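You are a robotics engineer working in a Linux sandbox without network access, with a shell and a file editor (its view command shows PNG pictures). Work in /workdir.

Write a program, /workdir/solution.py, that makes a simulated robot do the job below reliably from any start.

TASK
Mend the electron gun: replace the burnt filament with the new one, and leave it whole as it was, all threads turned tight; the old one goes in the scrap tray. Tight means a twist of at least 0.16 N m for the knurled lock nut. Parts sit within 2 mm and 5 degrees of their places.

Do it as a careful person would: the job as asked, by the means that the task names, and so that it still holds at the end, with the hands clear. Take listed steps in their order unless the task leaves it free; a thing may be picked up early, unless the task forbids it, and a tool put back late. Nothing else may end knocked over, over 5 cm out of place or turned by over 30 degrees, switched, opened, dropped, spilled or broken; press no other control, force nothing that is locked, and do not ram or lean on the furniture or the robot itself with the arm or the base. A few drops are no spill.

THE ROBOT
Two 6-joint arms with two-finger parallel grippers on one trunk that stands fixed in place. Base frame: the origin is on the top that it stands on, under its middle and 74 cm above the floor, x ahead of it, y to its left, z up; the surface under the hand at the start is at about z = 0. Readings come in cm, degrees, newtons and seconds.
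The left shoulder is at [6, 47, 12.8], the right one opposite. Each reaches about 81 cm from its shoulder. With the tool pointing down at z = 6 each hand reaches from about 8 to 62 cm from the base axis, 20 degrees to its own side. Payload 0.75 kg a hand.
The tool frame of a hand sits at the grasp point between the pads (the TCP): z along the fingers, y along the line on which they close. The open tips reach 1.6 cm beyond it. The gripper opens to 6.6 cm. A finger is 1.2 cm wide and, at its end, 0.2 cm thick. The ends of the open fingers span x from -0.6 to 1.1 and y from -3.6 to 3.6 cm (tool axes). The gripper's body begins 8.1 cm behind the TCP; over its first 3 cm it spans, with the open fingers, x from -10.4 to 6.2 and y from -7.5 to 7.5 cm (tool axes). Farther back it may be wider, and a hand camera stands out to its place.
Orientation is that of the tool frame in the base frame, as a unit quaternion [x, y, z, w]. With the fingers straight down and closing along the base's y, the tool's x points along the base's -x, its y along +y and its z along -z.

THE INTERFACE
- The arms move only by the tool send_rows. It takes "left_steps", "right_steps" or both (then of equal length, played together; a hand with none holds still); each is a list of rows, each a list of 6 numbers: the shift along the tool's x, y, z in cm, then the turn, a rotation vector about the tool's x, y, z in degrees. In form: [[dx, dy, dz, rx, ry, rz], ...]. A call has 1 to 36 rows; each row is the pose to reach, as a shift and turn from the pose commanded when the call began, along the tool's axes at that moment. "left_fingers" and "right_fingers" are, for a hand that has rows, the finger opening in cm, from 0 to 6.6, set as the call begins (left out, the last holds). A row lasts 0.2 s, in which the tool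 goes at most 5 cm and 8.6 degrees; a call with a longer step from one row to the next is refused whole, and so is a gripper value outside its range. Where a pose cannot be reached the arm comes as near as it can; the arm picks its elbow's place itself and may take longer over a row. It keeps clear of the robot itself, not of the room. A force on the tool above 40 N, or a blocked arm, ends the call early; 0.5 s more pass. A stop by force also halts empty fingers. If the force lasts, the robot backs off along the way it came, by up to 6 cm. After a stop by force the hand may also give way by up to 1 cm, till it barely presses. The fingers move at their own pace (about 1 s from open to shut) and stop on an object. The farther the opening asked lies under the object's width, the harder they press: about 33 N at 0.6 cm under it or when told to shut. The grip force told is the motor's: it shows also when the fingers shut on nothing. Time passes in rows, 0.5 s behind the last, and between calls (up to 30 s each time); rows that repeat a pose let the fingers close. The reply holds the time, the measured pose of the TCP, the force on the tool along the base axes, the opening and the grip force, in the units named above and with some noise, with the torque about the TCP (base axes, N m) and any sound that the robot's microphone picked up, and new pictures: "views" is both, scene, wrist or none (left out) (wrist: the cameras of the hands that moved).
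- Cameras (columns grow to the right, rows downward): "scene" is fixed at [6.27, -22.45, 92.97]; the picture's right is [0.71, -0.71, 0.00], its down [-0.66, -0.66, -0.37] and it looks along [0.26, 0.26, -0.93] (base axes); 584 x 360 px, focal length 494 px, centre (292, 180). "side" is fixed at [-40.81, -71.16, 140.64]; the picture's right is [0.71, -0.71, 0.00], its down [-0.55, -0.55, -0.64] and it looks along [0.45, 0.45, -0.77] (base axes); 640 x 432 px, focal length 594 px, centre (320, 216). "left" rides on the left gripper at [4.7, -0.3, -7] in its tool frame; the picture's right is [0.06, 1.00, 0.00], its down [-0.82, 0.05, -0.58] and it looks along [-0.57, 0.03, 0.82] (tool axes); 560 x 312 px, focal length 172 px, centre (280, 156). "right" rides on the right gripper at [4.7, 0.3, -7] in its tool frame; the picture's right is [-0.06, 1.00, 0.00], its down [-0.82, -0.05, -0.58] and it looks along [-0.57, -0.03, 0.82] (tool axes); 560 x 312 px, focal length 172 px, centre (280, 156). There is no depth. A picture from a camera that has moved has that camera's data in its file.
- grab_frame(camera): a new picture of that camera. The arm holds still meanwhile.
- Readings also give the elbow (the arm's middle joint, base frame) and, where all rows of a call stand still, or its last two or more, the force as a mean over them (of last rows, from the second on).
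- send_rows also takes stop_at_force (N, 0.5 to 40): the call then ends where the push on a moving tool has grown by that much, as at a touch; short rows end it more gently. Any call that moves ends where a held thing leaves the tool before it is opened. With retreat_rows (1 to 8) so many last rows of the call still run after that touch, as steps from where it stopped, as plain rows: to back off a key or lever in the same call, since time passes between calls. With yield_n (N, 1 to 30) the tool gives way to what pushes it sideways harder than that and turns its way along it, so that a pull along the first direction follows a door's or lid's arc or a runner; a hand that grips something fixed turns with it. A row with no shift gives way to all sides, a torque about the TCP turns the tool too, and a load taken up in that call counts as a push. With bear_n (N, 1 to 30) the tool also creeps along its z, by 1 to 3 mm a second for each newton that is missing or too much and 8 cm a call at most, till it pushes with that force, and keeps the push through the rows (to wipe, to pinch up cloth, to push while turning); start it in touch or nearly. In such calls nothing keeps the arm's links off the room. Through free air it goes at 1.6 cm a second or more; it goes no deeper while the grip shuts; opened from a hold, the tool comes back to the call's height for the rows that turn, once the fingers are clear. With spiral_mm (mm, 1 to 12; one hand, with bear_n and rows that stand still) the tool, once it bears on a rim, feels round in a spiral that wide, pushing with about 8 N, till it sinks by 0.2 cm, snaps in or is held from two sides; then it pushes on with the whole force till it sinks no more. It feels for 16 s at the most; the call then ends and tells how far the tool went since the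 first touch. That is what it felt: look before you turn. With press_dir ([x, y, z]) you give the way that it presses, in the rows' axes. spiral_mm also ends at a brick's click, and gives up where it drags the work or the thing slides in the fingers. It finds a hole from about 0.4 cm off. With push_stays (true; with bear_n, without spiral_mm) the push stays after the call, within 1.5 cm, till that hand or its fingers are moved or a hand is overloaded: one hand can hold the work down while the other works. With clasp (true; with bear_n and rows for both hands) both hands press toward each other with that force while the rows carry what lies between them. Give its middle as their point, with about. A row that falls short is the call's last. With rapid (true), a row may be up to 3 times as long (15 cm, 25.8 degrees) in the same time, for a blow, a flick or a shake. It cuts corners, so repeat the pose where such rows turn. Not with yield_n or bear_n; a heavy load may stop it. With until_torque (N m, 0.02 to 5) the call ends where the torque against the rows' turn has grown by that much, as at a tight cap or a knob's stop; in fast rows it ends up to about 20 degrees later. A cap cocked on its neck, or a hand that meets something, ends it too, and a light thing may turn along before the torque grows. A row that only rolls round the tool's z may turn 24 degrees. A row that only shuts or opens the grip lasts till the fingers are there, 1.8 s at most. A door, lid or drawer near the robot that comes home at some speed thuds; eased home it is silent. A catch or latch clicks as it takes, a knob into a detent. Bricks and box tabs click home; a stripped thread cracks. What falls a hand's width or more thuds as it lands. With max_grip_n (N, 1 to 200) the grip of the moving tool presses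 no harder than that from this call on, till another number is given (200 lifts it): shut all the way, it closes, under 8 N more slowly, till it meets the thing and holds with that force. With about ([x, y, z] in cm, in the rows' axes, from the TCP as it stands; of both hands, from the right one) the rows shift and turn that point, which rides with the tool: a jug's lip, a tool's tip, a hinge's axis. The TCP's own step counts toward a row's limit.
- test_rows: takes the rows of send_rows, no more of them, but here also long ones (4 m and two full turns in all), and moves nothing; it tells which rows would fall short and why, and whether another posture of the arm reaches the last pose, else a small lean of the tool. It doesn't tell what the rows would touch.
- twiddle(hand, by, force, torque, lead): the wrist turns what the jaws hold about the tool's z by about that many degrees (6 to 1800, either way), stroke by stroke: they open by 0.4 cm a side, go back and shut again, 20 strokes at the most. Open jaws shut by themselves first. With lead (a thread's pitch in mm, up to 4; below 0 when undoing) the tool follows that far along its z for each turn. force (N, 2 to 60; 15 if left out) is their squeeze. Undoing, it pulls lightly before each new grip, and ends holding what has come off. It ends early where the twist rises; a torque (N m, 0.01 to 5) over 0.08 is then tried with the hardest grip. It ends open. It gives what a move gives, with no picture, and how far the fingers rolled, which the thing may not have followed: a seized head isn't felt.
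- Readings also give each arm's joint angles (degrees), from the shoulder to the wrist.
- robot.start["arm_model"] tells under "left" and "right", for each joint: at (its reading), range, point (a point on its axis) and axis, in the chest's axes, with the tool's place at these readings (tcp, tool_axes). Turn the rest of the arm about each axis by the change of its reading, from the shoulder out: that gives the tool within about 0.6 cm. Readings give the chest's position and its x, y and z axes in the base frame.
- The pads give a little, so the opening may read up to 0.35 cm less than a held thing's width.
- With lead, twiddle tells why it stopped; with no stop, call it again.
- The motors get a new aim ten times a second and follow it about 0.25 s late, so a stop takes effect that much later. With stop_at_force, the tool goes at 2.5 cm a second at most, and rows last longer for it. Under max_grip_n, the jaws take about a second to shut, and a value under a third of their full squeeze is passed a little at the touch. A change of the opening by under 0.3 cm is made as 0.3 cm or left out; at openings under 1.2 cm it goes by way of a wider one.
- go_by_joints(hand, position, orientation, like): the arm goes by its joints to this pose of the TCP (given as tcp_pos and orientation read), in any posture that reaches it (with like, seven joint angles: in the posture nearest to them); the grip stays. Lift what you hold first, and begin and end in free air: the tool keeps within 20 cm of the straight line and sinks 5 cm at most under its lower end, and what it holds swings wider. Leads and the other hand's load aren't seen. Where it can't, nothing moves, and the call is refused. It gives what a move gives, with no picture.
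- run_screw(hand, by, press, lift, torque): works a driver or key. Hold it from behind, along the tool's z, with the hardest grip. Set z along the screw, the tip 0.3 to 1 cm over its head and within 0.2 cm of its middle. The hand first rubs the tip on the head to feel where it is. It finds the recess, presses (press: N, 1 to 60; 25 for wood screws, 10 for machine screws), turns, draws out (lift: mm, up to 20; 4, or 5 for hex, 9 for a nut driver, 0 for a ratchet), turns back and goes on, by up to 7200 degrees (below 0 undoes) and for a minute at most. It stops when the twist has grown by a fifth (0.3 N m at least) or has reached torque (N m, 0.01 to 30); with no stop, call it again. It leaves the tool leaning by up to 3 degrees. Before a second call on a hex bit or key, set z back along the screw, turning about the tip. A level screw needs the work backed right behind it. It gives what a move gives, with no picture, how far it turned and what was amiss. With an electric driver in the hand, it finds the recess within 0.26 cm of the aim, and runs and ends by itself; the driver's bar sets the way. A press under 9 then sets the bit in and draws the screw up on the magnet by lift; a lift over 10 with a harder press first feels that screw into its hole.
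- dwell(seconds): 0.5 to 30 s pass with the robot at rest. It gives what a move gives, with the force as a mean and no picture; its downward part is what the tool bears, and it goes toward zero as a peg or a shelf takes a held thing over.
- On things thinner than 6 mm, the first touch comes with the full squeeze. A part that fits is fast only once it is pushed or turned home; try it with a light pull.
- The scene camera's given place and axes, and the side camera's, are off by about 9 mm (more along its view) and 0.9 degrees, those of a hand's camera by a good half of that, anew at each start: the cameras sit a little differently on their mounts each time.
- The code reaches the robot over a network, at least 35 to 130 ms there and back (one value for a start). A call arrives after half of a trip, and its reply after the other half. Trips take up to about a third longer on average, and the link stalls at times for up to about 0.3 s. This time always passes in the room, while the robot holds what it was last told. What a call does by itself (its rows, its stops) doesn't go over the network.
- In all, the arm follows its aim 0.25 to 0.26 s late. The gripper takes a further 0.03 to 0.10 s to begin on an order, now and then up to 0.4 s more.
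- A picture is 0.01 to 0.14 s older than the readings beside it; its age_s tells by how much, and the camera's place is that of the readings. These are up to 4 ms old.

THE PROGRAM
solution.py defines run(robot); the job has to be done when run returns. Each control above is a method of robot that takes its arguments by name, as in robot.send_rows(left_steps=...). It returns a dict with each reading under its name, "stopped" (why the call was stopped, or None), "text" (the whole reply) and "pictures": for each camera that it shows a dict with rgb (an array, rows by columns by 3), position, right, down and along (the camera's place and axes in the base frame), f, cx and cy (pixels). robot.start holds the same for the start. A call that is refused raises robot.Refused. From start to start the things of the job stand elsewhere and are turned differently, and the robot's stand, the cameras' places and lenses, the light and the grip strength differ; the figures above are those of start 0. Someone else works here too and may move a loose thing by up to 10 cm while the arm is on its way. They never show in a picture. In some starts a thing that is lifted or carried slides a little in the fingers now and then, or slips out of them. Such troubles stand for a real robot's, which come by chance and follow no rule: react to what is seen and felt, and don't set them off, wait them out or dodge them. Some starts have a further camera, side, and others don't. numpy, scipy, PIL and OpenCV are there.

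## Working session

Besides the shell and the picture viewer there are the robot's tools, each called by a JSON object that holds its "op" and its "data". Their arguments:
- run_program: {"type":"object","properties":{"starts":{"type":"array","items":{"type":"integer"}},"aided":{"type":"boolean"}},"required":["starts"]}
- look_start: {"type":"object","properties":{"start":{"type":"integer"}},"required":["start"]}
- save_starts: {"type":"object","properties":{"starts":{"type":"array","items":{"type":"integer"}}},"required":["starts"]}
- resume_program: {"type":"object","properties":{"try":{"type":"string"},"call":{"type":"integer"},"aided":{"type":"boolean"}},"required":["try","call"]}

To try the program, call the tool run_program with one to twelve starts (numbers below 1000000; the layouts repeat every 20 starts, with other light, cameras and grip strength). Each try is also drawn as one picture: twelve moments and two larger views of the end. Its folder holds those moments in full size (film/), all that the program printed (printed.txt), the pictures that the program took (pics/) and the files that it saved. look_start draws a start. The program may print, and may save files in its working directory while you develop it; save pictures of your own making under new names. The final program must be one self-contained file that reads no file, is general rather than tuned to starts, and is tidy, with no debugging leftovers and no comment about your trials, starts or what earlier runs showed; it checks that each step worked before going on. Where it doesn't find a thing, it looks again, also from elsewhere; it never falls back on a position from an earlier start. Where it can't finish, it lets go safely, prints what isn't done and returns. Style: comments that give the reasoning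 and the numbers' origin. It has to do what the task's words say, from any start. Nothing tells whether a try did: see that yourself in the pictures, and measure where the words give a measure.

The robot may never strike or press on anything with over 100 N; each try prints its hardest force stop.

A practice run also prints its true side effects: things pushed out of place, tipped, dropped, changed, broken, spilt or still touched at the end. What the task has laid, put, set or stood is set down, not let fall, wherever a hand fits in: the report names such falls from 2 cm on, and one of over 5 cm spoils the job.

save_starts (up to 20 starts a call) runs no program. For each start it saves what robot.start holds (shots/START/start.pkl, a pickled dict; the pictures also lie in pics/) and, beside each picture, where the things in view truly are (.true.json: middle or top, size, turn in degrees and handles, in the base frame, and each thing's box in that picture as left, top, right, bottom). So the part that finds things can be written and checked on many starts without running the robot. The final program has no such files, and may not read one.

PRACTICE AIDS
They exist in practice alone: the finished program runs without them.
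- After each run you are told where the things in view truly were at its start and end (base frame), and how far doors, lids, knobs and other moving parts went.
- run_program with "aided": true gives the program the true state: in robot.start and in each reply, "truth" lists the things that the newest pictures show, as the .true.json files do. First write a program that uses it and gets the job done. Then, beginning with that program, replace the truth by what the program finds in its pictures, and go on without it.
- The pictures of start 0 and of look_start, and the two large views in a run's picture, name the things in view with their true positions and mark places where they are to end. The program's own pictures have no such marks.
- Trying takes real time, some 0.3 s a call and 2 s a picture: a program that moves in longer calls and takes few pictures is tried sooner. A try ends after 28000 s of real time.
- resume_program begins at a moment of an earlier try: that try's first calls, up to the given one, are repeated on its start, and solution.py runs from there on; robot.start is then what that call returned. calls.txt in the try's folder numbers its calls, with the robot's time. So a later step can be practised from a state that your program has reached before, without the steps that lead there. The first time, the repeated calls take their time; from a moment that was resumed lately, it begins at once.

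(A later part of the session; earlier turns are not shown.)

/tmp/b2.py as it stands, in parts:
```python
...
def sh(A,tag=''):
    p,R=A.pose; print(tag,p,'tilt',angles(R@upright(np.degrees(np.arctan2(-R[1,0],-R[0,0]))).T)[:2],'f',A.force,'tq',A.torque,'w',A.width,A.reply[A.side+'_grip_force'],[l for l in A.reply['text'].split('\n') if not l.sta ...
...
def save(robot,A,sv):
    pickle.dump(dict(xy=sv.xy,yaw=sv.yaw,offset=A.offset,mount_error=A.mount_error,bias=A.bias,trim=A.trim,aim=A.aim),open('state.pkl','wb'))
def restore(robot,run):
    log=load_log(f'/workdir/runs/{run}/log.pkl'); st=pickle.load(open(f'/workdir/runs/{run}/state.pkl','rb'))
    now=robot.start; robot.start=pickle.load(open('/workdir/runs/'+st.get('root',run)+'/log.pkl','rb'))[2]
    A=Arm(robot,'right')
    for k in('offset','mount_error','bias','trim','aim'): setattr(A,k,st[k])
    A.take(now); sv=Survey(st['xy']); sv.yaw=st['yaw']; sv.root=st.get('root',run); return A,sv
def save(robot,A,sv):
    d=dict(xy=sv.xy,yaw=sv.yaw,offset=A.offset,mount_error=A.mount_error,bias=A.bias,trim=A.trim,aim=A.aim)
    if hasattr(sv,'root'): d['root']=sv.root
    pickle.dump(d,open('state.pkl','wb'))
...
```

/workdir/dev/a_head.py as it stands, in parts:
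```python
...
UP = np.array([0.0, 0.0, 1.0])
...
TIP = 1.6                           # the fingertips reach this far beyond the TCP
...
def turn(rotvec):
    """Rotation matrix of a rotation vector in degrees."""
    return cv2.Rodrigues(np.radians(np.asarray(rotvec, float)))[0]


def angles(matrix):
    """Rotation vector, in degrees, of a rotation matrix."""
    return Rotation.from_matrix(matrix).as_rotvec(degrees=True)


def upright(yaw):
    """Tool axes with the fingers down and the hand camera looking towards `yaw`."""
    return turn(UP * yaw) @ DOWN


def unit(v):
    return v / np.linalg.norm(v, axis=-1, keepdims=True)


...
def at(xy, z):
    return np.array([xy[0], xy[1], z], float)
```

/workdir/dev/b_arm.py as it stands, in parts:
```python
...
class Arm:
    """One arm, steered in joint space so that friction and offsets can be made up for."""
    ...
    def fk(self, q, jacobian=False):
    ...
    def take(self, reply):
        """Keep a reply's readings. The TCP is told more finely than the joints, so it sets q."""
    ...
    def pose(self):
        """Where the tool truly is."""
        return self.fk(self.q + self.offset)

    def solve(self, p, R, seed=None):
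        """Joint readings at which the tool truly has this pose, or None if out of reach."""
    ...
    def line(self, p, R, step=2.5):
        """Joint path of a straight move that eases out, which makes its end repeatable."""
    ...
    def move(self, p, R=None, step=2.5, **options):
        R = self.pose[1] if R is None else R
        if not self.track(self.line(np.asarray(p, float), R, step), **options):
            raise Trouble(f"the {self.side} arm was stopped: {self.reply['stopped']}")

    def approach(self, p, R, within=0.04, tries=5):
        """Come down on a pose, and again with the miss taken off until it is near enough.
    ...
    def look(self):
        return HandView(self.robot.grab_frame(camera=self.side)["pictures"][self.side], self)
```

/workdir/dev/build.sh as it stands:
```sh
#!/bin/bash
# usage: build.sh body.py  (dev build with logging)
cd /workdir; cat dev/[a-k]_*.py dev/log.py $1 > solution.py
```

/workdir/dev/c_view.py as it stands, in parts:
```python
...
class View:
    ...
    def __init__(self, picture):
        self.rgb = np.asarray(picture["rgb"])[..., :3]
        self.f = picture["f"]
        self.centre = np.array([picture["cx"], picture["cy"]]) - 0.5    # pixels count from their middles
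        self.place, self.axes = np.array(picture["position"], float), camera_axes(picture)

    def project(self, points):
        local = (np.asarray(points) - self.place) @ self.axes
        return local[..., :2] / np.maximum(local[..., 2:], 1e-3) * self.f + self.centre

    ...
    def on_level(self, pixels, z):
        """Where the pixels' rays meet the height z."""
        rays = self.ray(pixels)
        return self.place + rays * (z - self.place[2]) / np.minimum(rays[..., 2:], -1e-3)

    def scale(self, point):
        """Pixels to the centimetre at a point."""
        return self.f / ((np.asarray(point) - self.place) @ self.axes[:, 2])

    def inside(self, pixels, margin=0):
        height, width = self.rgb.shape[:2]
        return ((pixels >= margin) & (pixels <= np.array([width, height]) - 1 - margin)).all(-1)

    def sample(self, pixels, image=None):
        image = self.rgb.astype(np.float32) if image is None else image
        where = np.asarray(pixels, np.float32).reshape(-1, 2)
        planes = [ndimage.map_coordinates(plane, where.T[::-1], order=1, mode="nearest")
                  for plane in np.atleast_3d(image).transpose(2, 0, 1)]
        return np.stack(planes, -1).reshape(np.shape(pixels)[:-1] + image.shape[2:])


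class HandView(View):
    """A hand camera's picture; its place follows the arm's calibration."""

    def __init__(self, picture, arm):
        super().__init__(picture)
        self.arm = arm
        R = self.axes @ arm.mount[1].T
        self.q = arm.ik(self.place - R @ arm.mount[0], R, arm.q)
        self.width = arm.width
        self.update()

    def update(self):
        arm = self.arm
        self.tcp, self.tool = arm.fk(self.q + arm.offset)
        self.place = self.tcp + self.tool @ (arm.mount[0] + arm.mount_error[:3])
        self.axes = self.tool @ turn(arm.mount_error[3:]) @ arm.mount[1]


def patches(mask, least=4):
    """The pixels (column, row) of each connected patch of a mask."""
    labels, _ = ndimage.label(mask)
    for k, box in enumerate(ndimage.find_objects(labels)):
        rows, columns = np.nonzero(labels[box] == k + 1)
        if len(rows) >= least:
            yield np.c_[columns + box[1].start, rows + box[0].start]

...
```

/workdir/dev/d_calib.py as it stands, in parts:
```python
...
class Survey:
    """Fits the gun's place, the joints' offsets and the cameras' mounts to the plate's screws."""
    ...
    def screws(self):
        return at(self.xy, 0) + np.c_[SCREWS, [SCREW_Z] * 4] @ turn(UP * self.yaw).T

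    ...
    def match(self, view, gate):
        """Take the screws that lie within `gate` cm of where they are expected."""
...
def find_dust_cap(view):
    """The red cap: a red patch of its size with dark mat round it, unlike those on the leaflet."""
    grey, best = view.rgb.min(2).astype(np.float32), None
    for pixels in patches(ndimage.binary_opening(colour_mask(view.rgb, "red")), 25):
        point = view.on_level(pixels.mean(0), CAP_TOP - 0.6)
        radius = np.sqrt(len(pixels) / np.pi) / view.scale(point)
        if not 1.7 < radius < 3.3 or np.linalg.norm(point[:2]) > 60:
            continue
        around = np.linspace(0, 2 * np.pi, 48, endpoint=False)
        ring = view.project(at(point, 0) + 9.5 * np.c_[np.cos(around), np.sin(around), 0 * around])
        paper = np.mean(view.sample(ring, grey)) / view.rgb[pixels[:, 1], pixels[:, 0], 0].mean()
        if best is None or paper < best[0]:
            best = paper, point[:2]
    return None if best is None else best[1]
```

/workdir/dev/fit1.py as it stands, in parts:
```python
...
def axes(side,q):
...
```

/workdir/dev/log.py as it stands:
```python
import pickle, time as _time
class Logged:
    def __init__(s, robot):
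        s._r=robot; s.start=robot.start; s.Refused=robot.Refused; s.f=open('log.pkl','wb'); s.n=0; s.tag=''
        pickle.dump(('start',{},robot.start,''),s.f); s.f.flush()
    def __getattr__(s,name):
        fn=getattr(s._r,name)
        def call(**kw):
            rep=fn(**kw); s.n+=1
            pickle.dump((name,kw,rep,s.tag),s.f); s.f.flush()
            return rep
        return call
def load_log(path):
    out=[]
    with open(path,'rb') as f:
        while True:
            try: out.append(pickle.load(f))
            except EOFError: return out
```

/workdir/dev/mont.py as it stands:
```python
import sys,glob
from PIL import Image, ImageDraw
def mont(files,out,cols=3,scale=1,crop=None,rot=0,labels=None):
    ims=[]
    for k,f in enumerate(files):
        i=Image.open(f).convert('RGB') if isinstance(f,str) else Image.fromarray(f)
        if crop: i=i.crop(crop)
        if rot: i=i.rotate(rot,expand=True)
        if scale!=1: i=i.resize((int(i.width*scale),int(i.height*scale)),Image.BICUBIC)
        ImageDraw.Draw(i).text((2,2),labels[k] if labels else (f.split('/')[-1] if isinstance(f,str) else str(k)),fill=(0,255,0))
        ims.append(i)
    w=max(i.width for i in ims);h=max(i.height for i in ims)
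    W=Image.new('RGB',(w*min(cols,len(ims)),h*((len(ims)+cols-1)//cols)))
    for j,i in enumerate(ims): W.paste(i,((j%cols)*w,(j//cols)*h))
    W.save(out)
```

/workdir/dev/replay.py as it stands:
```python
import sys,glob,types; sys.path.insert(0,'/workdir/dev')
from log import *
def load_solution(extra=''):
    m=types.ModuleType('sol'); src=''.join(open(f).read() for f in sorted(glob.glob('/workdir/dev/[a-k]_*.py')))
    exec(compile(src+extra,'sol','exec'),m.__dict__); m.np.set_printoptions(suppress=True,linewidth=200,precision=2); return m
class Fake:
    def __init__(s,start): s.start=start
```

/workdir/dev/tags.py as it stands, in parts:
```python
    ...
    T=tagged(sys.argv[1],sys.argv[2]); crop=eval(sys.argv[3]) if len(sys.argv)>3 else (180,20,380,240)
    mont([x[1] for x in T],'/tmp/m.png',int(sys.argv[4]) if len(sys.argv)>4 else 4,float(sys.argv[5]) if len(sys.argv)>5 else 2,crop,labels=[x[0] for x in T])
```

{"op": "run_program", "data": {"starts": [0]}}

```text
start 0: the program ran to its end; ended at 398 s after 220 calls; force stops 0; side effects: none; picture: runs/014_start0/film.png
truly, at the start (base frame, cm): new filament middle [31.5, -6.7, 1.5], turned -143.0 degrees; dust cap middle [23.0, -0.5, 9.3], turned -90.0 degrees; knurled lock nut middle [23.0, -0.5, 7.3], turned -90.0 degrees; scrap top [36.1, 7.0, 0.4], turned -90.0 degrees; leaflet middle [55.2, -6.0, 13.3], turned -88.0 degrees; filament holder middle [24.0, 13.5, 0.8], turned -91.0 degrees; scrap tray middle [36.1, 7.0, 1.3], turned -90.0 degrees
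truly, at the end (base frame, cm): new filament middle [31.5, -6.7, 1.5], turned -143.0 degrees; dust cap middle [23.0, -0.5, 9.3], turned -90.0 degrees; knurled lock nut middle [23.0, -0.5, 7.3], turned -90.0 degrees; scrap top [36.1, 7.0, 0.4], turned -90.0 degrees; scrap tray middle [36.1, 7.0, 1.3], turned -90.0 degrees; filament holder middle [24.0, 13.5, 0.8], turned -91.0 degrees; leaflet middle [55.2, -6.0, 13.3], turned -88.0 degrees; curing box door middle [45.7, 73.9, 25.2], turned to 0.0 degrees (shut 0.0, open 110.0); curing box middle [35.1, 77.0, 24.5], turned 90.0 degrees
truly, parts that move: curing box door turns from 0 (shut) to 110 (open) degrees: 0 at the start, 0 to 0 on the way, 0 at the end
```

```bash
cd /workdir && cat > /tmp/t.py <<'EOF'
import sys; sys.path.insert(0,'/workdir/dev')
from replay import *
S=load_solution(); np=S.np
D=pickle.load(open('runs/014_start0/D.pkl','rb'))
A=S.Arm(Fake(pickle.load(open('shots/0/start.pkl','rb'))),'right')
for k in D:
    if k.startswith('dg'):
        d=np.array(D[k]); e=d[:,6:12]-d[:,:6]; p=np.array([A.fk(q)[0] for q in d[:,6:12]])
        print(k,'mean',e.mean(0),'sd',e.std(0),'tcp sd',p.std(0))
try:
    import matplotlib; matplotlib.use('Agg'); import matplotlib.pyplot as plt
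    d=np.array(D['ramp']); f,ax=plt.subplots(6,1,figsize=(14,11))
    for j in range(6): ax[j].plot(d[:,j]-d[:,6+j],'.-'); ax[j].grid(); ax[j].set_ylabel('lead j%d'%j)
    plt.tight_layout(); plt.savefig('/tmp/m.png',dpi=80)
except ImportError: print('no mpl')
EOF
python3 /tmp/t.py
```

```text
dg0 mean [ 0.07 -0.07  0.26 -0.32 -0.09  0.32] sd [0.05 0.09 0.09 0.09 0.12 0.08] tcp sd [0.04 0.08 0.07]
dg1 mean [ 0.11 -0.06  0.2  -0.39 -0.1   0.25] sd [0.09 0.08 0.12 0.11 0.13 0.12] tcp sd [0.06 0.05 0.08]
dg2 mean [ 0.04 -0.1   0.19 -0.39 -0.12  0.14] sd [0.04 0.08 0.13 0.05 0.09 0.07] tcp sd [0.03 0.05 0.05]
dg3 mean [ 0.07 -0.13  0.23 -0.42  0.08  0.27] sd [0.06 0.09 0.17 0.07 0.13 0.13] tcp sd [0.06 0.07 0.07]
no mpl
```

```bash
cd /workdir && cat >> dev/mont.py <<'EOF'
def plot(series,out='/tmp/m.png',w=1200,h=130,names=None):
    import numpy as np
    W=Image.new('RGB',(w,h*len(series)),'white'); d=ImageDraw.Draw(W)
    for k,s in enumerate(series):
        s=np.array(s,float); s=s[:,None] if s.ndim==1 else s; lo,hi=np.nanmin(s),np.nanmax(s)+1e-9
        for c,col in zip(s.T,('blue','red','green','orange','black','purple')):
            pts=[(40+i*(w-50)/max(1,len(c)-1),k*h+8+(hi-v)/(hi-lo)*(h-16)) for i,v in enumerate(c)]
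            d.line(pts,fill=col)
            for x,y in pts: d.ellipse((x-1.5,y-1.5,x+1.5,y+1.5),fill=col)
        d.text((0,k*h+2),'%.2f'%hi,fill='black'); d.text((0,k*h+h-14),'%.2f'%lo,fill='black'); d.line((0,k*h,w,k*h),fill='grey')
        if names: d.text((0,k*h+h/2),names[k],fill='black')
    W.save(out)
EOF
python3 - <<'EOF'
import sys; sys.path.insert(0,'/workdir/dev')
from mont import *; import pickle, numpy as np
D=pickle.load(open('/workdir/runs/014_start0/D.pkl','rb')); d=np.array(D['ramp'])
plot([d[:,j]-d[:,6+j] for j in range(6)])
EOF
```

```text
(no output)
```

View /tmp/m.png

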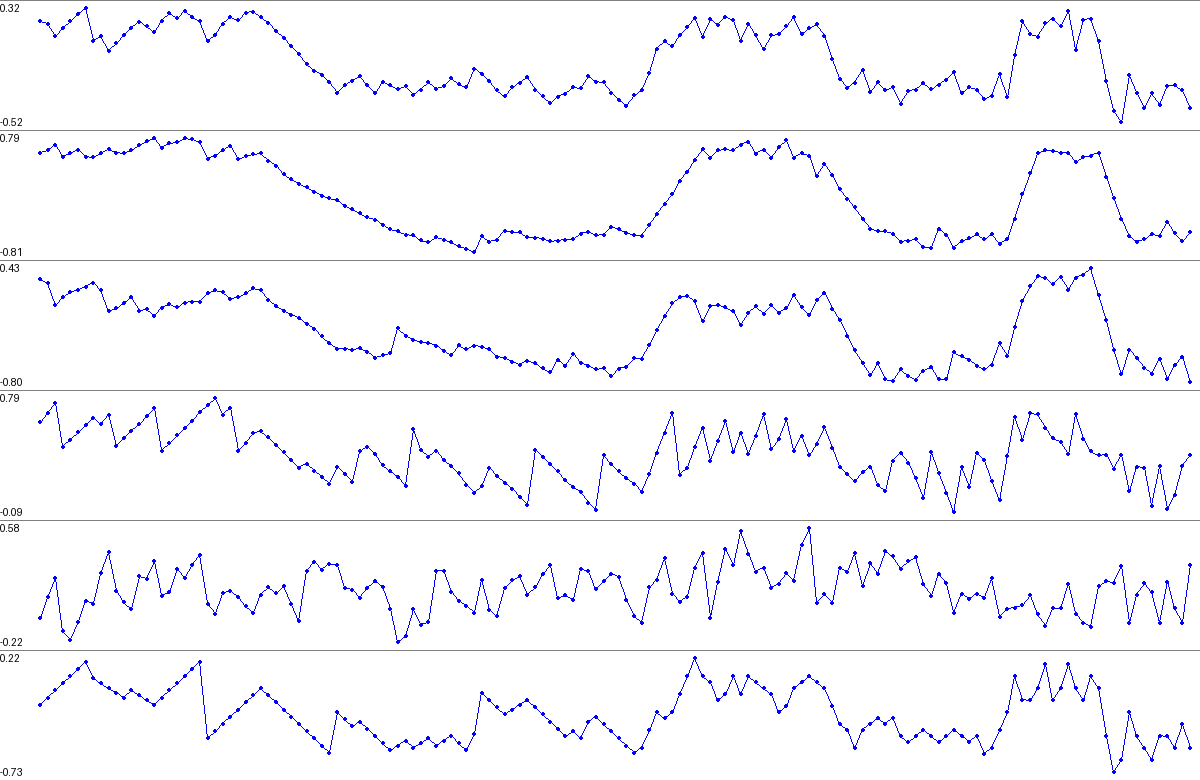

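```bash
cd /workdir
python3 - <<'EOF'
import json,glob
for s in range(20):
    T={}
    for f in glob.glob(f'/workdir/shots/{s}/**/*.true.json',recursive=True):
        d=json.load(open(f)); d=d if isinstance(d,list) else d.get('things',d)
        for t in d: T[t['name']]=t
    def c(n):
        t=T.get(n); return '-' if t is None else '(%.0f,%.0f)%d'%(*(t.get('centre') or t.get('top'))[:2],t.get('yaw',0))
    f=T.get('new filament',{})
    print(s,'gun',c('dust cap')[:-3],'fil',f.get('centre'),f.get('yaw'),f.get('tilt'),'tray',c('scrap tray'),'hold',c('filament holder'),'leaf',c('leaflet'),[n for n in T if n not in('dust cap','new filament','scrap tray','filament holder','leaflet','scrap','knurled lock nut')])
EOF
```

```text
0 gun (23,-0) fil [31.5, -6.7, 1.5] -143.0 0 tray (36,7)-90 hold (24,14)-91 leaf (55,-6)-88 []
1 gun (23,-0) fil [32.3, -2.4, 1.5] -5.0 0 tray (36,23)-84 hold (23,17)-82 leaf (54,-11)-84 []
2 gun (18,-0) fil [9.1, 3.9, 1.5] 164.0 0 tray (31,17)-76 hold (20,18)-114 leaf (41,-13)-91 []
3 gun (23,-0) fil [15.7, -0.7, 1.3] 89.0 33 tray (35,17)-90 hold (25,18)-109 leaf (54,3)-96 []
4 gun (18,-0) fil [26.8, 3.9, 1.5] 146.0 1 tray (36,17)-108 hold (21,17)-91 leaf (46,-14)-82 []
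5 gun (23,4) fil [17.3, -5.2, 1.5] -43.0 0 tray (13,21)-95 hold (24,21)-102 leaf (45,12)-72 []
6 gun (23,-0) fil [27.1, -3.3, 2.5] -25.0 0 tray (32,16)-85 hold (22,20)-95 leaf (54,8)-88 []
7 gun (23,-0) fil [20.4, 8.1, 1.5] -45.0 1 tray (36,12)-84 hold (23,17)-122 leaf (54,4)-87 []
8 gun (23,4) fil [25.3, -5.2, 1.5] -163.0 0 tray (34,21)88 hold (15,13)-105 leaf (52,2)-91 []
9 gun (23,-0) fil [11.2, 12.9, 1.3] -180.0 33 tray (35,16)77 hold (23,21)-106 leaf (53,-3)-92 ['curing box door']
10 gun (23,4) fil [20.3, -0.1, 2.5] 96.0 0 tray (32,21)-125 hold (19,23)-88 leaf (55,11)-86 []
11 gun (23,-0) fil [15.7, 14.2, 1.5] 75.0 0 tray (37,20)-67 hold (26,15)-88 leaf (56,1)-87 []
12 gun (23,-0) fil [25.0, -5.5, 2.5] 142.0 0 tray (35,16)-88 hold (24,13)-99 leaf (52,1)-91 []
13 gun (23,-0) fil [34.5, -3.0, 1.5] 112.0 0 tray (36,7)-91 hold (25,15)-69 leaf (54,-4)-93 []
14 gun (23,-0) fil [21.6, -8.3, 1.3] -7.0 33 tray (34,21)-92 hold (19,13)-130 leaf (56,-2)-88 []
15 gun (23,-0) fil [16.0, 13.2, 1.5] -139.0 0 tray (35,15)-96 hold (25,13)-95 leaf (54,10)-94 []
16 gun (23,4) fil [36.1, 9.7, 1.5] -144.0 0 tray (38,24)-86 hold (24,24)-121 leaf (54,-3)-90 ['curing box door']
17 gun (23,-0) fil [10.1, 3.6, 1.5] -163.0 0 tray (34,6)-74 hold (19,18)-83 leaf (54,9)-84 []
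18 gun (18,-0) fil [19.6, 4.4, 2.5] 124.0 0 tray (20,20)-92 hold (31,3)-97 leaf (73,10)90 []
19 gun (18,-0) fil [22.1, 5.1, 2.5] -36.0 0 tray (33,20)-84 hold (18,13)-80 leaf (48,-12)-81 []
```

```bash
cd /workdir && python3 - <<'EOF'
import re
s=open('dev/c_view.py').read()
old=s[s.index('    def sample(self'):s.index('class HandView')]
new='''    def sample(self, pixels, image=None):
        """The picture's values between its pixels; `pixels` is a table of (column, row)."""
        return cv2.remap(self.smooth if image is None else image, np.asarray(pixels, np.float32), None,
                         cv2.INTER_LINEAR, borderMode=cv2.BORDER_REPLICATE)

    def shows(self, points):
        return self.inside(self.project(points), 3) & ((points - self.place) @ self.axes[:, 2] > 1)


'''
s=s.replace(old,new)
s=s.replace('''        self.f = picture["f"]
''','''        self.smooth = cv2.GaussianBlur(self.rgb.astype(np.float32), (0, 0), 0.5)
        self.f = picture["f"]
''')
s=s.replace('''        self.axes = self.tool @ turn(arm.mount_error[3:]) @ arm.mount[1]
''','''        self.axes = self.tool @ turn(arm.mount_error[3:]) @ arm.mount[1]

    def shows(self, points):
        """Also leaves out what lies behind the fingers, judged where a ray passes their tips."""
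        eye, local = (self.place - self.tcp) @ self.tool, (points - self.tcp) @ self.tool
        share = np.minimum(1, (TIP + 0.2 - eye[2]) / np.maximum(local[..., 2:] - eye[2], 1e-3))
        x, y, _ = np.moveaxis(eye + share * (local - eye), -1, 0)
        y = np.abs(y) - self.width / 2
        return super().shows(points) & ((y < -0.08) | (x > 0.9 + 0.15 * y))
''')
open('dev/c_view.py','w').write(s)
s=open('dev/d_calib.py').read()
s=s.replace("np.mean(view.sample(ring, grey))","np.mean(view.sample(ring[None], grey))")
open('dev/d_calib.py','w').write(s)
EOF
cat > dev/c_zshape.py <<'EOF'


# ------------------------------------------------------------------ fitting turned parts to pictures

def circle(count):
    angle = (np.arange(count) + 0.5) * 2 * np.pi / count
    return np.c_[np.cos(angle), np.sin(angle), np.zeros(count)]


class Fit:
    """A part's pose: the middle of its underside and its axes, and how well the pictures agree."""

    def __init__(self, p, R=np.eye(3), swell=0.0, support=0.0):
        self.p, self.R, self.swell, self.support = np.array(p, float), R, swell, support

    @property
    def tilt(self):
        return np.degrees(np.arccos(np.clip(self.R[2, 2], -1, 1)))

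    def place(self, points):
        return self.p + np.asarray(points) @ self.R.T

    def moved(self, change, frame=np.eye(3)):
        return Fit(self.p + frame @ change[:3], turn(frame @ change[3:6]) @ self.R, self.swell + change[6])


class Shape:
    """A turned part: the cylinders (radius, from, to) that hide things, and its rims (radius, height).

    A rim with a radius below zero is that of a hole.
    """

    def __init__(self, solids, rims):
        self.solids = solids
        rings = [(circle(int(26 * abs(r)) + 8), r, h) for r, h in rims]
        self.points = np.vstack([abs(r) * ring + UP * h for ring, r, h in rings])
        self.outward = np.vstack([np.sign(r) * ring for ring, r, h in rings])

    def hidden(self, points, eye):
        way, hidden = eye - points, np.zeros(len(points), bool)
        nearest = -(points[:, :2] * way[:, :2]).sum(1) / np.maximum((way[:, :2] ** 2).sum(1), 1e-9)
        for radius, low, high in self.solids:
            ends = np.sort((np.array([low, high]) - points[:, 2:]) / way[:, 2:], axis=1)
            start = np.maximum(ends[:, 0], 0.02)
            passing = points + np.clip(nearest, start, ends[:, 1])[:, None] * way
            hidden |= (ends[:, 1] > start) & (np.linalg.norm(passing[:, :2], axis=1) < radius + 0.02)
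        return hidden

    def outline(self, view, fit):
        """Which rim points show, their pixels and the edge's outward normals there."""
        points = fit.place(self.points)
        which = np.flatnonzero(view.shows(points) & ~self.hidden(self.points, (view.place - fit.p) @ fit.R))
        pixels, outward = view.project(points[which]), self.outward[which] @ fit.R.T
        along = view.project(points[which] + 0.01 * np.cross(outward, fit.R[:, 2])) - pixels
        normals = unit(along[:, ::-1] * [1, -1])
        normals *= np.sign((normals * (view.project(points[which] + 0.01 * outward) - pixels)).sum(1))[:, None]
        return which, pixels, normals

    def fit(self, views, start, spread, frame=np.eye(3), reaches=(4, 3, 2, 1.5, 1.5), guess=None):
        """Draw the rims onto the nearest edges in the pictures.

        `spread` tells how far the pose may be from `start` along and about the axes of `frame`;
        its last number is for the swell, the pixels by which a bright thing seems to have grown.
        """
        spread = np.maximum(spread, 1e-4)
        change = np.zeros(7)
        if guess is not None:
            change[:6] = np.r_[(guess.p - start.p) @ frame, angles(guess.R @ start.R.T) @ frame]
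        support = 0.0
        for reach in reaches:
            fit, rows, misses, weights = start.moved(change, frame), [], [], []
            nudged = [start.moved(change + 0.01 * step, frame) for step in np.eye(7)[:6]]
            for view in views:
                which, pixels, normals = self.outline(view, fit)
                if len(which) < 8:
                    continue
                miss, strength = find_edges(view, pixels + fit.swell * normals, normals, reach)
                slopes = [((view.project(n.place(self.points[which])) - pixels) * normals).sum(1) / 0.01
                          for n in nudged]
                rows.append(np.c_[np.array(slopes).T, np.ones(len(which))])
                misses.append(miss)
                weights.append(strength)
            if not rows:
                break
            rows, misses, weights = np.vstack(rows), np.concatenate(misses), np.concatenate(weights)
            step = np.zeros(7)
            for _ in range(4):
                left = misses - rows @ step
                # Neighbouring points err alike, so each counts as if it were off by 0.6 pixels.
                weight = weights / (1 + (left / (0.3 * reach)) ** 2) ** 2 / 0.6 ** 2
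                step = np.linalg.solve((rows.T * weight) @ rows + np.diag(spread ** -2.0),
                                       (rows.T * weight) @ misses - change / spread ** 2)
            change += step
            support = np.mean((np.abs(misses - rows @ step) < 0.6) * weights)
        fit = start.moved(change, frame)
        fit.support = support
        return fit

    def slide(self, view, start, reach):
        """The pose within `reach` cm, at the same height, whose rims lie best on edges."""
        which, pixels, normals = self.outline(view, start)
        if len(which) < 8:
            return start
        middle = start.place(self.points[which]).mean(0)
        steps = np.arange(-reach * view.scale(middle), reach * view.scale(middle) + 1, 1.5)
        shifts = np.stack(np.meshgrid(steps, steps), -1).reshape(-1, 1, 2)
        slope = np.linalg.norm(view.sample(shifts + pixels + normals) - view.sample(shifts + pixels - normals), axis=2)
        best = shifts[np.argmax((slope / (slope + 40)).mean(1)), 0]
        return Fit(start.p + view.on_level(view.project(middle) + best, middle[2]) - middle, start.R, start.swell)


def find_edges(view, pixels, normals, reach):
    """How far along each normal the nearest strong edge lies, and how sure it is (0 to 1)."""
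    steps = np.arange(-np.ceil(reach * 4) - 3, np.ceil(reach * 4) + 4) / 4
    profile = view.sample(pixels[:, None] + steps[:, None] * normals[:, None])
    slope = np.linalg.norm(profile[:, 4:] - profile[:, :-4], axis=2)
    steps, inner = steps[3:-3], slope[:, 1:-1]
    peak = (inner >= slope[:, :-2]) & (inner >= slope[:, 2:])
    best = np.argmax(peak * inner / (1 + (steps / reach) ** 2), axis=1)
    rows = np.arange(len(best))
    height = inner[rows, best] * peak[rows, best]
    # The middle of the peak's upper part is steadier than its very top.
    share = np.maximum(inner - 0.6 * height[:, None], 0) * (np.abs(steps - steps[best, None]) < 1.1) + 1e-9
    return (share * steps).sum(1) / share.sum(1), np.clip((height - 4) / 10, 0, 1)
EOF
cat >> dev/replay.py <<'EOF'
def views_of(S,run,pat='',root=None,cal=None):
    import re
    log=load_log(f'/workdir/runs/{run}/log.pkl'); st=pickle.load(open(f'/workdir/runs/{cal or run}/state.pkl','rb'))
    start=pickle.load(open('/workdir/runs/'+(root or st.get('root',run))+'/log.pkl','rb'))[2]
    arms={s:S.Arm(Fake(start),s) for s in('left','right')}
    if 'offset' in st: arms['right'].offset=st['offset']; arms['right'].mount_error=st['mount_error']
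    for s,(o,m) in st.get('arms',{}).items(): arms[s].offset=o; arms[s].mount_error=m
    out=[]
    for n,kw,rep,t in log:
        for a in arms.values():
            if a.side+'_tcp_pos' in rep and a.side+'_joint angles' in rep: a.take(rep)
        if n=='grab_frame' and kw['camera'] in arms and re.search(pat,t):
            v=S.HandView(rep['pictures'][kw['camera']],arms[kw['camera']]); v.tag=t; v.truth=rep.get('truth'); out.append(v)
    return out
def draw(S,v,items,half=65,k=4,centre=None):
    import cv2,numpy as np
    c=(v.project(items[0][1].p+S.UP) if centre is None else np.array(centre)).round().astype(int)
    M=np.array([[k,0,-k*(c[0]-half)],[0,k,-k*(c[1]-half)]],float)
    im=cv2.warpAffine(v.rgb,M,(2*half*k,2*half*k),flags=cv2.INTER_CUBIC)
    for (shape,fit),col in zip(items,[(0,255,0),(255,0,255),(0,128,255),(255,255,0)]*9):
        P=shape.outline(v,fit)[1] if hasattr(shape,'outline') else v.project(fit.place(shape))
        for p in P: cv2.circle(im,tuple((((p-c+half)*k)*16).round().astype(int).tolist()),14,col,-1,cv2.LINE_AA,4)
    return im
EOF
cat > /tmp/t.py <<'EOF'
import sys; sys.path.insert(0,'/workdir/dev')
from replay import *; from mont import *
S=load_solution(); np=S.np
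SH=dict(dust=S.Shape([(2.35,0,2.0)],[(2.35,1.95),(2.35,0)]),nut=S.Shape([(2.7,0,1.8)],[(2.68,1.8),(-2.05,1.8),(2.7,0)]),
 grid=S.Shape([(2.0,0,2.1),(2.2,0,.4)],[(2.0,2.1),(2.2,.4),(2.2,0)]),collar=S.Shape([(1.7,0,1.8)],[(1.7,1.8),(-1.15,1.8),(1.7,0)]),
 new=S.Shape([(1.3,0,.8)],[(1.3,.8),(1.3,0)]))
SH['burnt']=SH['new']
ims=[];lab=[]
for v in views_of(S,'013_start0','^pre|^in'):
    n=v.tag.split()[1]; sh=SH[n]
    f0=S.Fit(S.at(v.tcp,.8 if n in('new','burnt') else 0)); f=sh.fit([v],f0,[.5,.5,.03,.1,.1,0,.3],guess=sh.slide(v,f0,.6))
    print(v.tag,f.p,round(f.swell,2),round(f.support,2),(f.p-v.tcp)@v.tool)
    if v.tag.startswith('in'): ims.append(draw(S,v,[(sh,f)])); lab.append(v.tag)
mont(ims,'/tmp/m.png',3,labels=lab)
EOF
python3 /tmp/t.py
```

```text
pre dust [ 13.21 -14.58   0.02] 0.3 0.86 [ 0.17 -0.1   1.92]
in dust [ 13.23 -14.59   0.02] 0.37 0.9 [ 0.14 -0.06  1.82]
pre nut [ 20.91 -14.7   -0.04] 0.29 0.79 [ 0.13 -0.05  2.05]
in nut [ 20.9  -14.67  -0.05] 0.3 0.79 [ 0.09 -0.06  2.03]
pre grid [ 28.74 -14.69  -0.03] -0.4 0.8 [ 0.   -0.18  2.42]
in grid [ 28.76 -14.57  -0.02] -0.37 0.8 [-0.09 -0.06  2.37]
pre collar [ 16.9  -21.61  -0.01] -0.2 0.53 [ 0.24 -0.09  1.88]
in collar [ 16.85 -21.67  -0.03] -0.22 0.52 [ 0.15 -0.06  1.8 ]
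pre burnt [ 24.86 -21.49   0.8 ] -0.11 0.62 [-0.04 -0.11  1.84]
in burnt [ 24.87 -21.45   0.79] -0.16 0.77 [-0.04 -0.07  1.83]
pre new [31.4  -6.95  0.8 ] 0.06 0.95 [-0.04 -0.14  1.79]
in new [31.5  -6.93  0.8 ] 0.18 0.9 [-0.13 -0.06  1.81]
```

View /tmp/m.png

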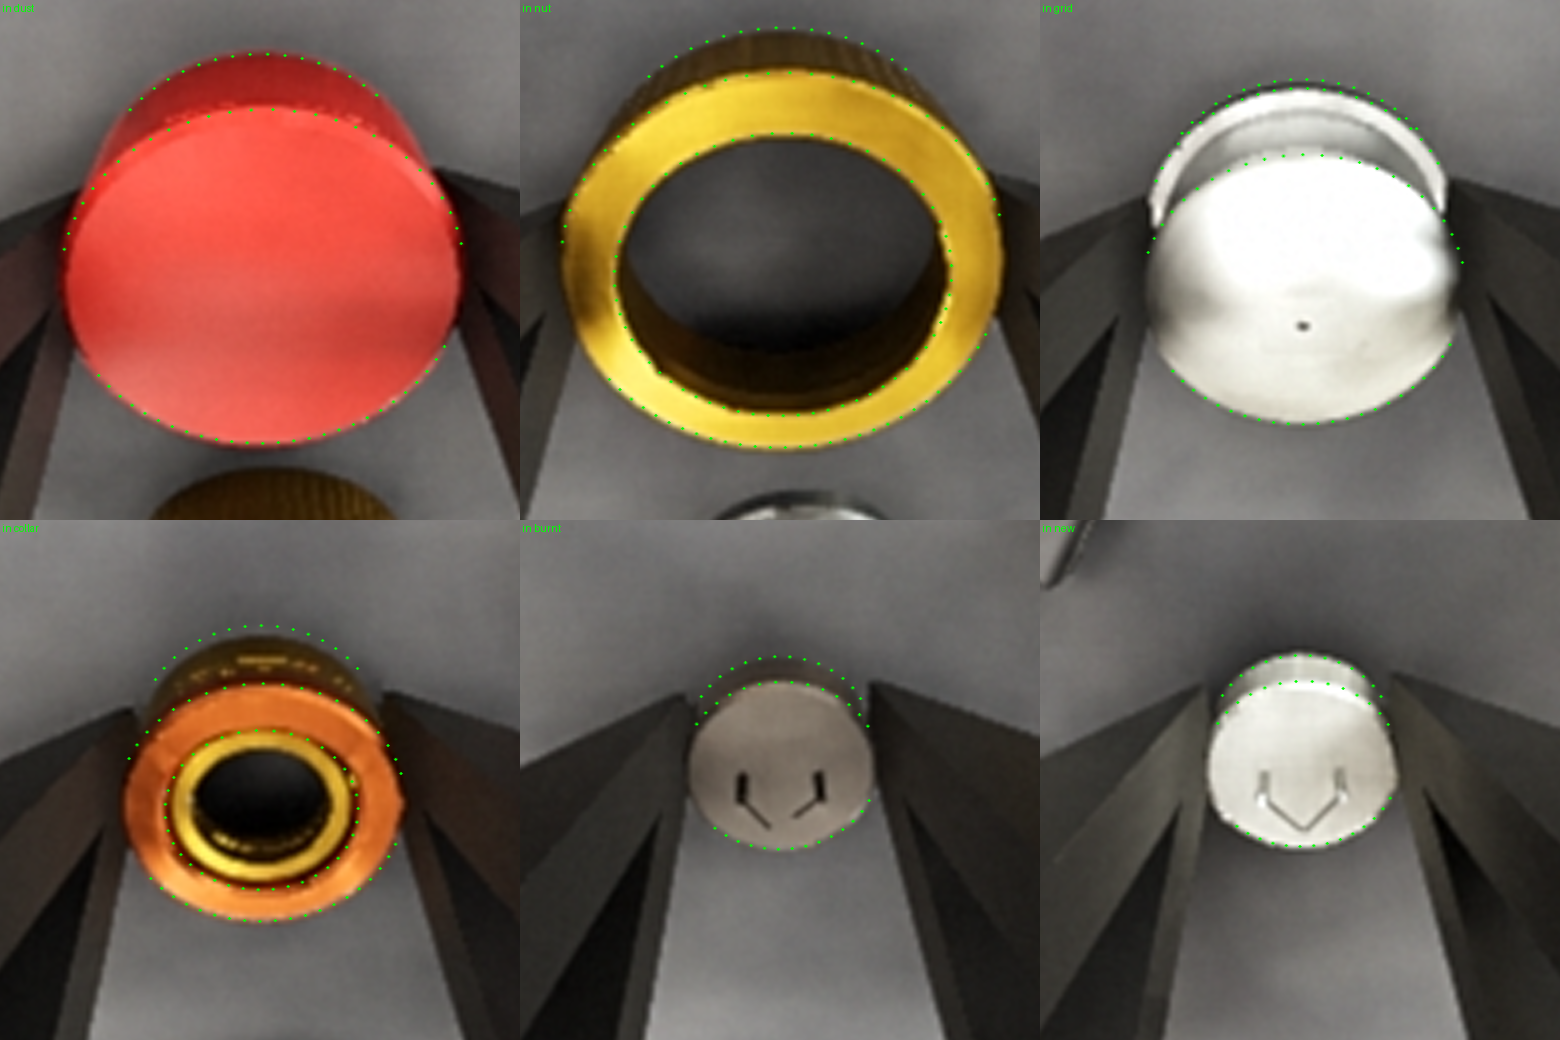

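```bash
cd /workdir && cat > /tmp/body.py <<'EOF'
def run(robot):
    robot=Logged(robot); A,sv=restore(robot,'011_start0')
    A.move(A.pose[0]+UP*2,upright(0),fingers=6.6)
    for name,xy,z in(('post',sv.xy,9.3),('dust',[13.25,-14.5],4.4),('nut',[21.05,-14.6],4.5),('grid',[28.85,-14.5],4.5),('collar',[17.1,-21.5],4.4),('burnt',[24.95,-21.4],4.8),('new',[31.45,-6.8],4.8)):
        A.move(at(xy,13),upright(-80)); robot.tag=name
        for yaw in(-80,10,100,190):
            R=upright(yaw); A.move(at(xy,z)+R[:,0]*(1.0 if name!='post' else .5),R); A.look()
        if name=='post':
            for yaw in(100,0): R=upright(yaw); A.move(at(xy,z+1)-R[:,0]*3.5,R); A.look()
        A.move(at(xy,13),upright(50))
    save(robot,A,sv)
EOF
cat dev/x_dev.py /tmp/body.py > /tmp/b2.py; dev/build.sh /tmp/b2.py
```

```text
(no output)
```

{"op": "resume_program", "data": {"try": "011_start0", "call": 307, "aided": false}}

```text
start 0: the program ran to its end; ended at 809 s after 75 calls; force stops 0; side effects: none; picture: runs/015_start0/film.png
truly, at the start (base frame, cm): new filament middle [31.5, -6.7, 1.5], turned -143.0 degrees; dust cap middle [23.0, -0.5, 9.3], turned -90.0 degrees; knurled lock nut middle [23.0, -0.5, 7.3], turned -90.0 degrees; scrap top [36.1, 7.0, 0.4], turned -90.0 degrees; leaflet middle [55.2, -6.0, 13.3], turned -88.0 degrees; filament holder middle [24.0, 13.5, 0.8], turned -91.0 degrees; scrap tray middle [36.1, 7.0, 1.3], turned -90.0 degrees
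truly, at the end (base frame, cm): new filament middle [31.5, -6.7, 1.5], turned -143.0 degrees; centring collar middle [17.2, -21.4, 0.8], turned 116.0 degrees; copper spacer middle [17.1, -21.4, 1.4], turned 116.0 degrees; grid cap middle [28.9, -14.4, 1.2], turned 89.0 degrees; dust cap middle [13.3, -14.4, 1.1], turned -96.0 degrees; knurled lock nut middle [21.1, -14.5, 0.9], turned -104.0 degrees; burnt filament middle [25.0, -21.3, 1.5], turned -91.0 degrees; scrap top [36.1, 7.0, 0.4], turned -90.0 degrees; scrap tray middle [36.1, 7.0, 1.3], turned -90.0 degrees; leaflet middle [55.2, -6.0, 13.3], turned -88.0 degrees; filament holder middle [24.0, 13.5, 0.8], turned -91.0 degrees; curing box door middle [45.7, 73.9, 25.2], turned to 0.0 degrees (shut 0.0, open 110.0); curing box middle [35.1, 77.0, 24.5], turned 90.0 degrees
truly, parts that move: curing box door turns from 0 (shut) to 110 (open) degrees: 0 at the start, 0 to 0 on the way, 0 at the end
```

```bash
cd /workdir && cat > dev/geom.py <<'EOF'
import sys; sys.path.insert(0,'/workdir/dev')
from replay import *; from mont import *
S=load_solution(); np=S.np
SH=dict(dust=S.Shape([(2.35,0,2.0)],[(2.35,1.95),(2.35,0)]),nut=S.Shape([(2.7,0,1.8)],[(2.68,1.8),(-2.05,1.8),(2.7,0)]),
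 grid=S.Shape([(2.0,0,2.1),(2.2,0,.4)],[(2.0,2.1),(2.2,.4)]),collar=S.Shape([(1.7,0,1.7)],[(1.7,1.72),(-1.15,1.72),(1.7,0)]),
 new=S.Shape([(1.3,0,.8)],[(1.3,.8),(1.3,0)]),post=S.Shape([(2.2,-2,0)],[(2.2,0)]))
SH['burnt']=SH['new']
P0=dict(post=[22.95,-.6,7.2],dust=[13.2,-14.55,0],nut=[20.9,-14.7,0],grid=[28.75,-14.6,0],collar=[16.95,-21.6,0],burnt=[24.86,-21.45,.8],new=[31.4,-6.9,.8])
V=views_of(S,'015_start0'); A=V[0].arm
C=views_of(S,'010_start0')[:11]; sv=S.Survey([22.95,-.72]); sv.yaw=-.3
for v in C: v.arm=A; v.update(); sv.match(v,.5)
for v in V: sv.match(v,.4)
for v in C: v.tag='cap'
SH['cap']=SH['dust']; P0['cap']=[22.95,-.6,8.2]
names=list(P0); F={n:S.Fit(P0[n]) for n in names}
def sights():
    out=[]
    for v in V+C:
        n=v.tag; sh=SH[n]
        if not v.shows(F[n].place(sh.points)).mean()>.6: continue
        f=sh.fit([v],F[n],[.5,.5,0,0,0,0,.3],guess=sh.slide(v,F[n],.3))
        h=sh.points[0,2]
        if f.support>.45: out.append((v,n,h,v.project(f.p+S.UP*h)))
    return out
for it in range(2):
    E=sights()
    def res(x):
        A.offset,A.mount_error=x[:6],x[6:12]; sv.xy,sv.yaw=x[12:14],x[14]; P=x[16:].reshape(-1,3); o=[]
        for v in V+C: v.update()
        sc=sv.screws()+S.UP*x[15]
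        for v,w,pix in sv.sights: o.append((v.project(sc[w])-pix).ravel()/.2)
        for v,n,h,pix in E: o.append((v.project(P[names.index(n)]+S.UP*h)-pix)/.25)
        return np.concatenate(o+[x[:12]/sv.SPREAD,(P[:,2]-[P0[n][2] for n in names])/.04])
    x=np.r_[A.offset,A.mount_error,sv.xy,sv.yaw,0,np.ravel([F[n].p for n in names])]
    r=S.least_squares(res,x,loss='soft_l1',f_scale=2); x=r.x; e=res(x)
    for k,n in enumerate(names): F[n]=S.Fit(x[16+3*k:19+3*k])
ns=sum(len(w) for _,w,_ in sv.sights)
print('cal',x[:16]); print('screw rms',e[:2*ns].std()*.2,'part rms',e[2*ns:2*ns+2*len(E)].std()*.25,len(E))
print({n:F[n].p.round(2).tolist() for n in names})
ims=[]
for n in names[:-1]:
    sh=SH[n]; rs=np.arange(.1,3.0,.02); hs=np.arange(-.4,2.7,.02)+(-1.5 if n=='post' else 0); ring=S.circle(48); M=np.zeros((len(hs),len(rs))); W=M+1e-9
    for v in V:
        if v.tag!=n: continue
        pts=rs[None,:,None,None]*ring+hs[:,None,None,None]*S.UP; flat=pts.reshape(-1,3); o=np.broadcast_to(ring,pts.shape).reshape(-1,3)
        eye=v.place-F[n].p; rr=np.linalg.norm(flat[:,:2],axis=1)
        near=(o[:,:2]*(eye-flat)[:,:2]).sum(1)>0
        ok=v.shows(flat+F[n].p)&(near|(flat[:,2]>sh.points[0,2]-.45))
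        pix=v.project(flat+F[n].p); t=S.unit(v.project(flat+F[n].p+.01*np.cross(o,S.UP))-pix); nn=t[:,::-1]*[1,-1]
        g=np.linalg.norm(v.sample((pix+.5*nn).reshape(len(hs),-1,2))-v.sample((pix-.5*nn).reshape(len(hs),-1,2)),axis=2).reshape(len(hs),len(rs),-1); ok=ok.reshape(g.shape)
        M+=(g/(g+30)*ok).sum(2); W+=ok.sum(2)
    M/=W; mx=(M==S.ndimage.maximum_filter(M,9))&(M>.3)
    print(n,[(round(rs[j],2),round(hs[i]+F[n].p[2],2),round(M[i,j],2)) for i,j in np.argwhere(mx)].__repr__().replace('np.float64',''))
    ims.append(np.repeat((M[::-1]*330).clip(0,255).astype(np.uint8)[...,None],3,2))
mont(ims,'/tmp/m.png',4,2,labels=names)
EOF
python3 dev/geom.py
```

```text
cal [ 0.    0.2  -0.2  -0.95  0.74  1.03 -0.01 -0.18  0.23 -0.06  0.52  0.09 23.03 -0.71 -0.29  0.01]
screw rms 0.24352553744576066 part rms 0.21147960933748255 38
{'post': [23.05, -0.71, 7.23], 'dust': [13.3, -14.54, 0.02], 'nut': [21.02, -14.66, -0.01], 'grid': [28.9, -14.68, -0.09], 'collar': [17.08, -21.56, 0.0], 'burnt': [24.95, -21.49, 0.83], 'new': [31.53, -6.99, 0.82], 'cap': [23.06, -0.72, 8.23]}
post [((2.52), (5.33), (0.38)), ((1.98), (5.37), (0.42)), ((2.04), (5.59), (0.41)), ((2.08), (5.77), (0.41)), ((2.4), (5.77), (0.49)), ((2.2), (6.17), (0.44)), ((0.2), (6.23), (0.35)), ((2.06), (6.37), (0.39)), ((2.06), (6.77), (0.47)), ((2.16), (7.27), (0.58)), ((0.16), (7.91), (0.32))]
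dust [((2.36), (0.08), (0.45)), ((2.18), (1.34), (0.52)), ((2.22), (1.5), (0.52)), ((2.38), (1.96), (0.6))]
nut [((2.66), (-0.11), (0.41)), ((1.4), (-0.07), (0.48)), ((2.72), (0.19), (0.41)), ((1.92), (1.33), (0.72)), ((2.62), (1.33), (0.74)), ((2.02), (1.75), (0.8)), ((2.7), (1.75), (0.77)), ((2.22), (2.39), (0.49))]
grid [((1.06), (-0.47), (0.45)), ((1.42), (-0.05), (0.4)), ((2.0), (0.41), (0.62)), ((2.24), (0.47), (0.77)), ((2.28), (1.19), (0.57)), ((1.88), (1.55), (0.66)), ((2.0), (2.01), (0.72)), ((0.1), (2.43), (0.68))]
collar [((1.06), (-0.26), (0.5)), ((1.62), (-0.2), (0.45)), ((0.1), (-0.1), (0.68)), ((1.06), (-0.02), (0.51)), ((1.1), (0.1), (0.51)), ((0.52), (0.32), (0.59)), ((0.78), (1.26), (0.78)), ((1.56), (1.26), (0.69)), ((0.86), (1.48), (0.79)), ((1.08), (1.52), (0.73)), ((1.24), (1.62), (0.68)), ((1.68), (1.68), (0.72)), ((0.94), (1.76), (0.69)), ((1.04), (1.92), (0.66)), ((1.22), (2.36), (0.55)), ((0.1), (2.68), (0.53))]
burnt [((1.14), (1.17), (0.61)), ((1.26), (1.65), (0.59)), ((0.12), (3.33), (0.3))]
new [((0.84), (0.44), (0.47)), ((1.26), (0.7), (0.71)), ((1.16), (1.16), (0.62)), ((1.32), (1.62), (0.79)), ((0.28), (2.42), (0.34)), ((0.8), (2.44), (0.35)), ((0.28), (2.6), (0.33)), ((0.64), (2.66), (0.36)), ((0.1), (2.88), (0.45)), ((0.18), (3.26), (0.48)), ((0.1), (3.42), (0.52))]
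```

View /tmp/m.png

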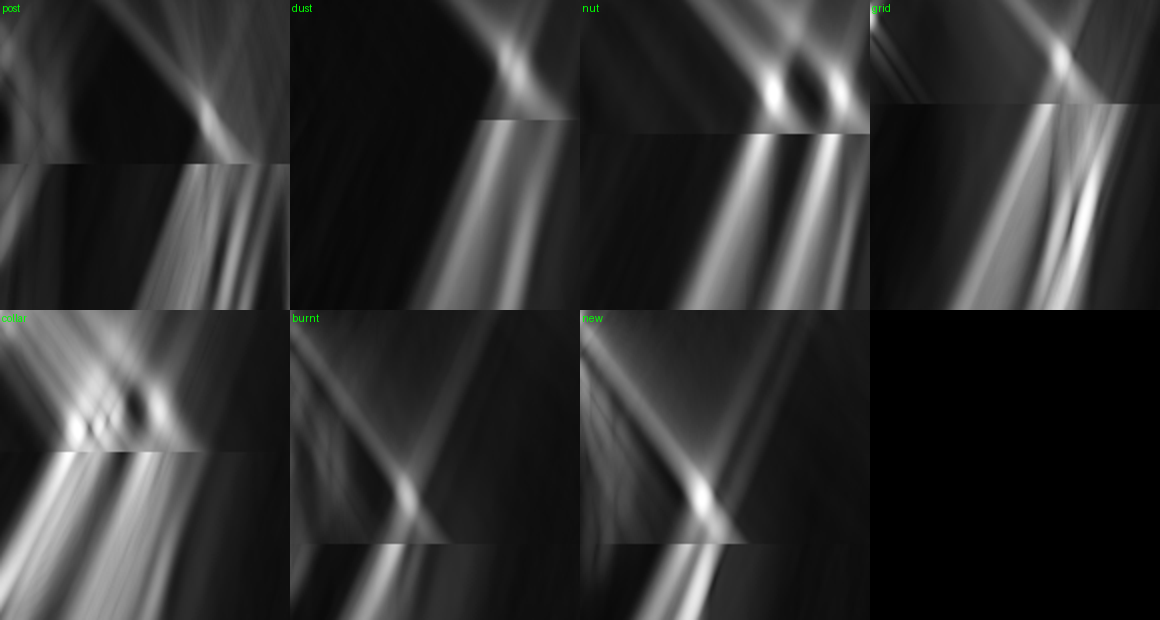

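```bash
cd /workdir
git init -q 2>/dev/null; mv dev/c_zshape.py dev/d_shape.py; mv dev/d_calib.py dev/f_calib.py; mkdir -p dev/old; mv dev/ba*.py dev/fit?.py dev/lib0.py dev/geom.py dev/old/; rm -rf .git
cat > /tmp/t.py <<'EOF'
import sys; sys.path.insert(0,'/workdir/dev')
from replay import *; from mont import *
S=load_solution(); np=S.np
V=views_of(S,'015_start0','new|burnt|post'); A=V[0].arm
A.offset=np.array([0,.2,-.2,-.95,.74,1.03]); A.mount_error=np.array([-.01,-.18,.23,-.06,.52,.09])
for v in V: v.update()
ims=[]
def wire(h1,h2,w): 
    a=np.linspace(0,1,4)[:,None]; return np.vstack([[s*w,0,.8]+a*[0,0,h1-.8] for s in(1,-1)]+[[s*w,0,h1]+a*[-s*w,0,h2-h1] for s in(1,-1)])
for v in V:
    if v.tag=='new': ims.append(draw(S,v,[(wire(1.4,2.2,.5),S.Fit([31.53,-6.99,.82],S.turn([0,0,-143])))],half=22,k=9))
for v in V:
    if v.tag=='burnt': ims.append(draw(S,v,[(wire(1.4,2.2,.5),S.Fit([24.95,-21.49,.83],S.turn([0,0,-91])))],half=22,k=9))
for v in V[2:6]:
    if v.tag=='post': ims.append(draw(S,v,[(np.array([[0,.5,1],[0,-.5,1]]),S.Fit([23.05,-.71,6.25]))],half=22,k=9))
mont(ims,'/tmp/m.png',4)
EOF
python3 /tmp/t.py
```

```text
(no output)
```

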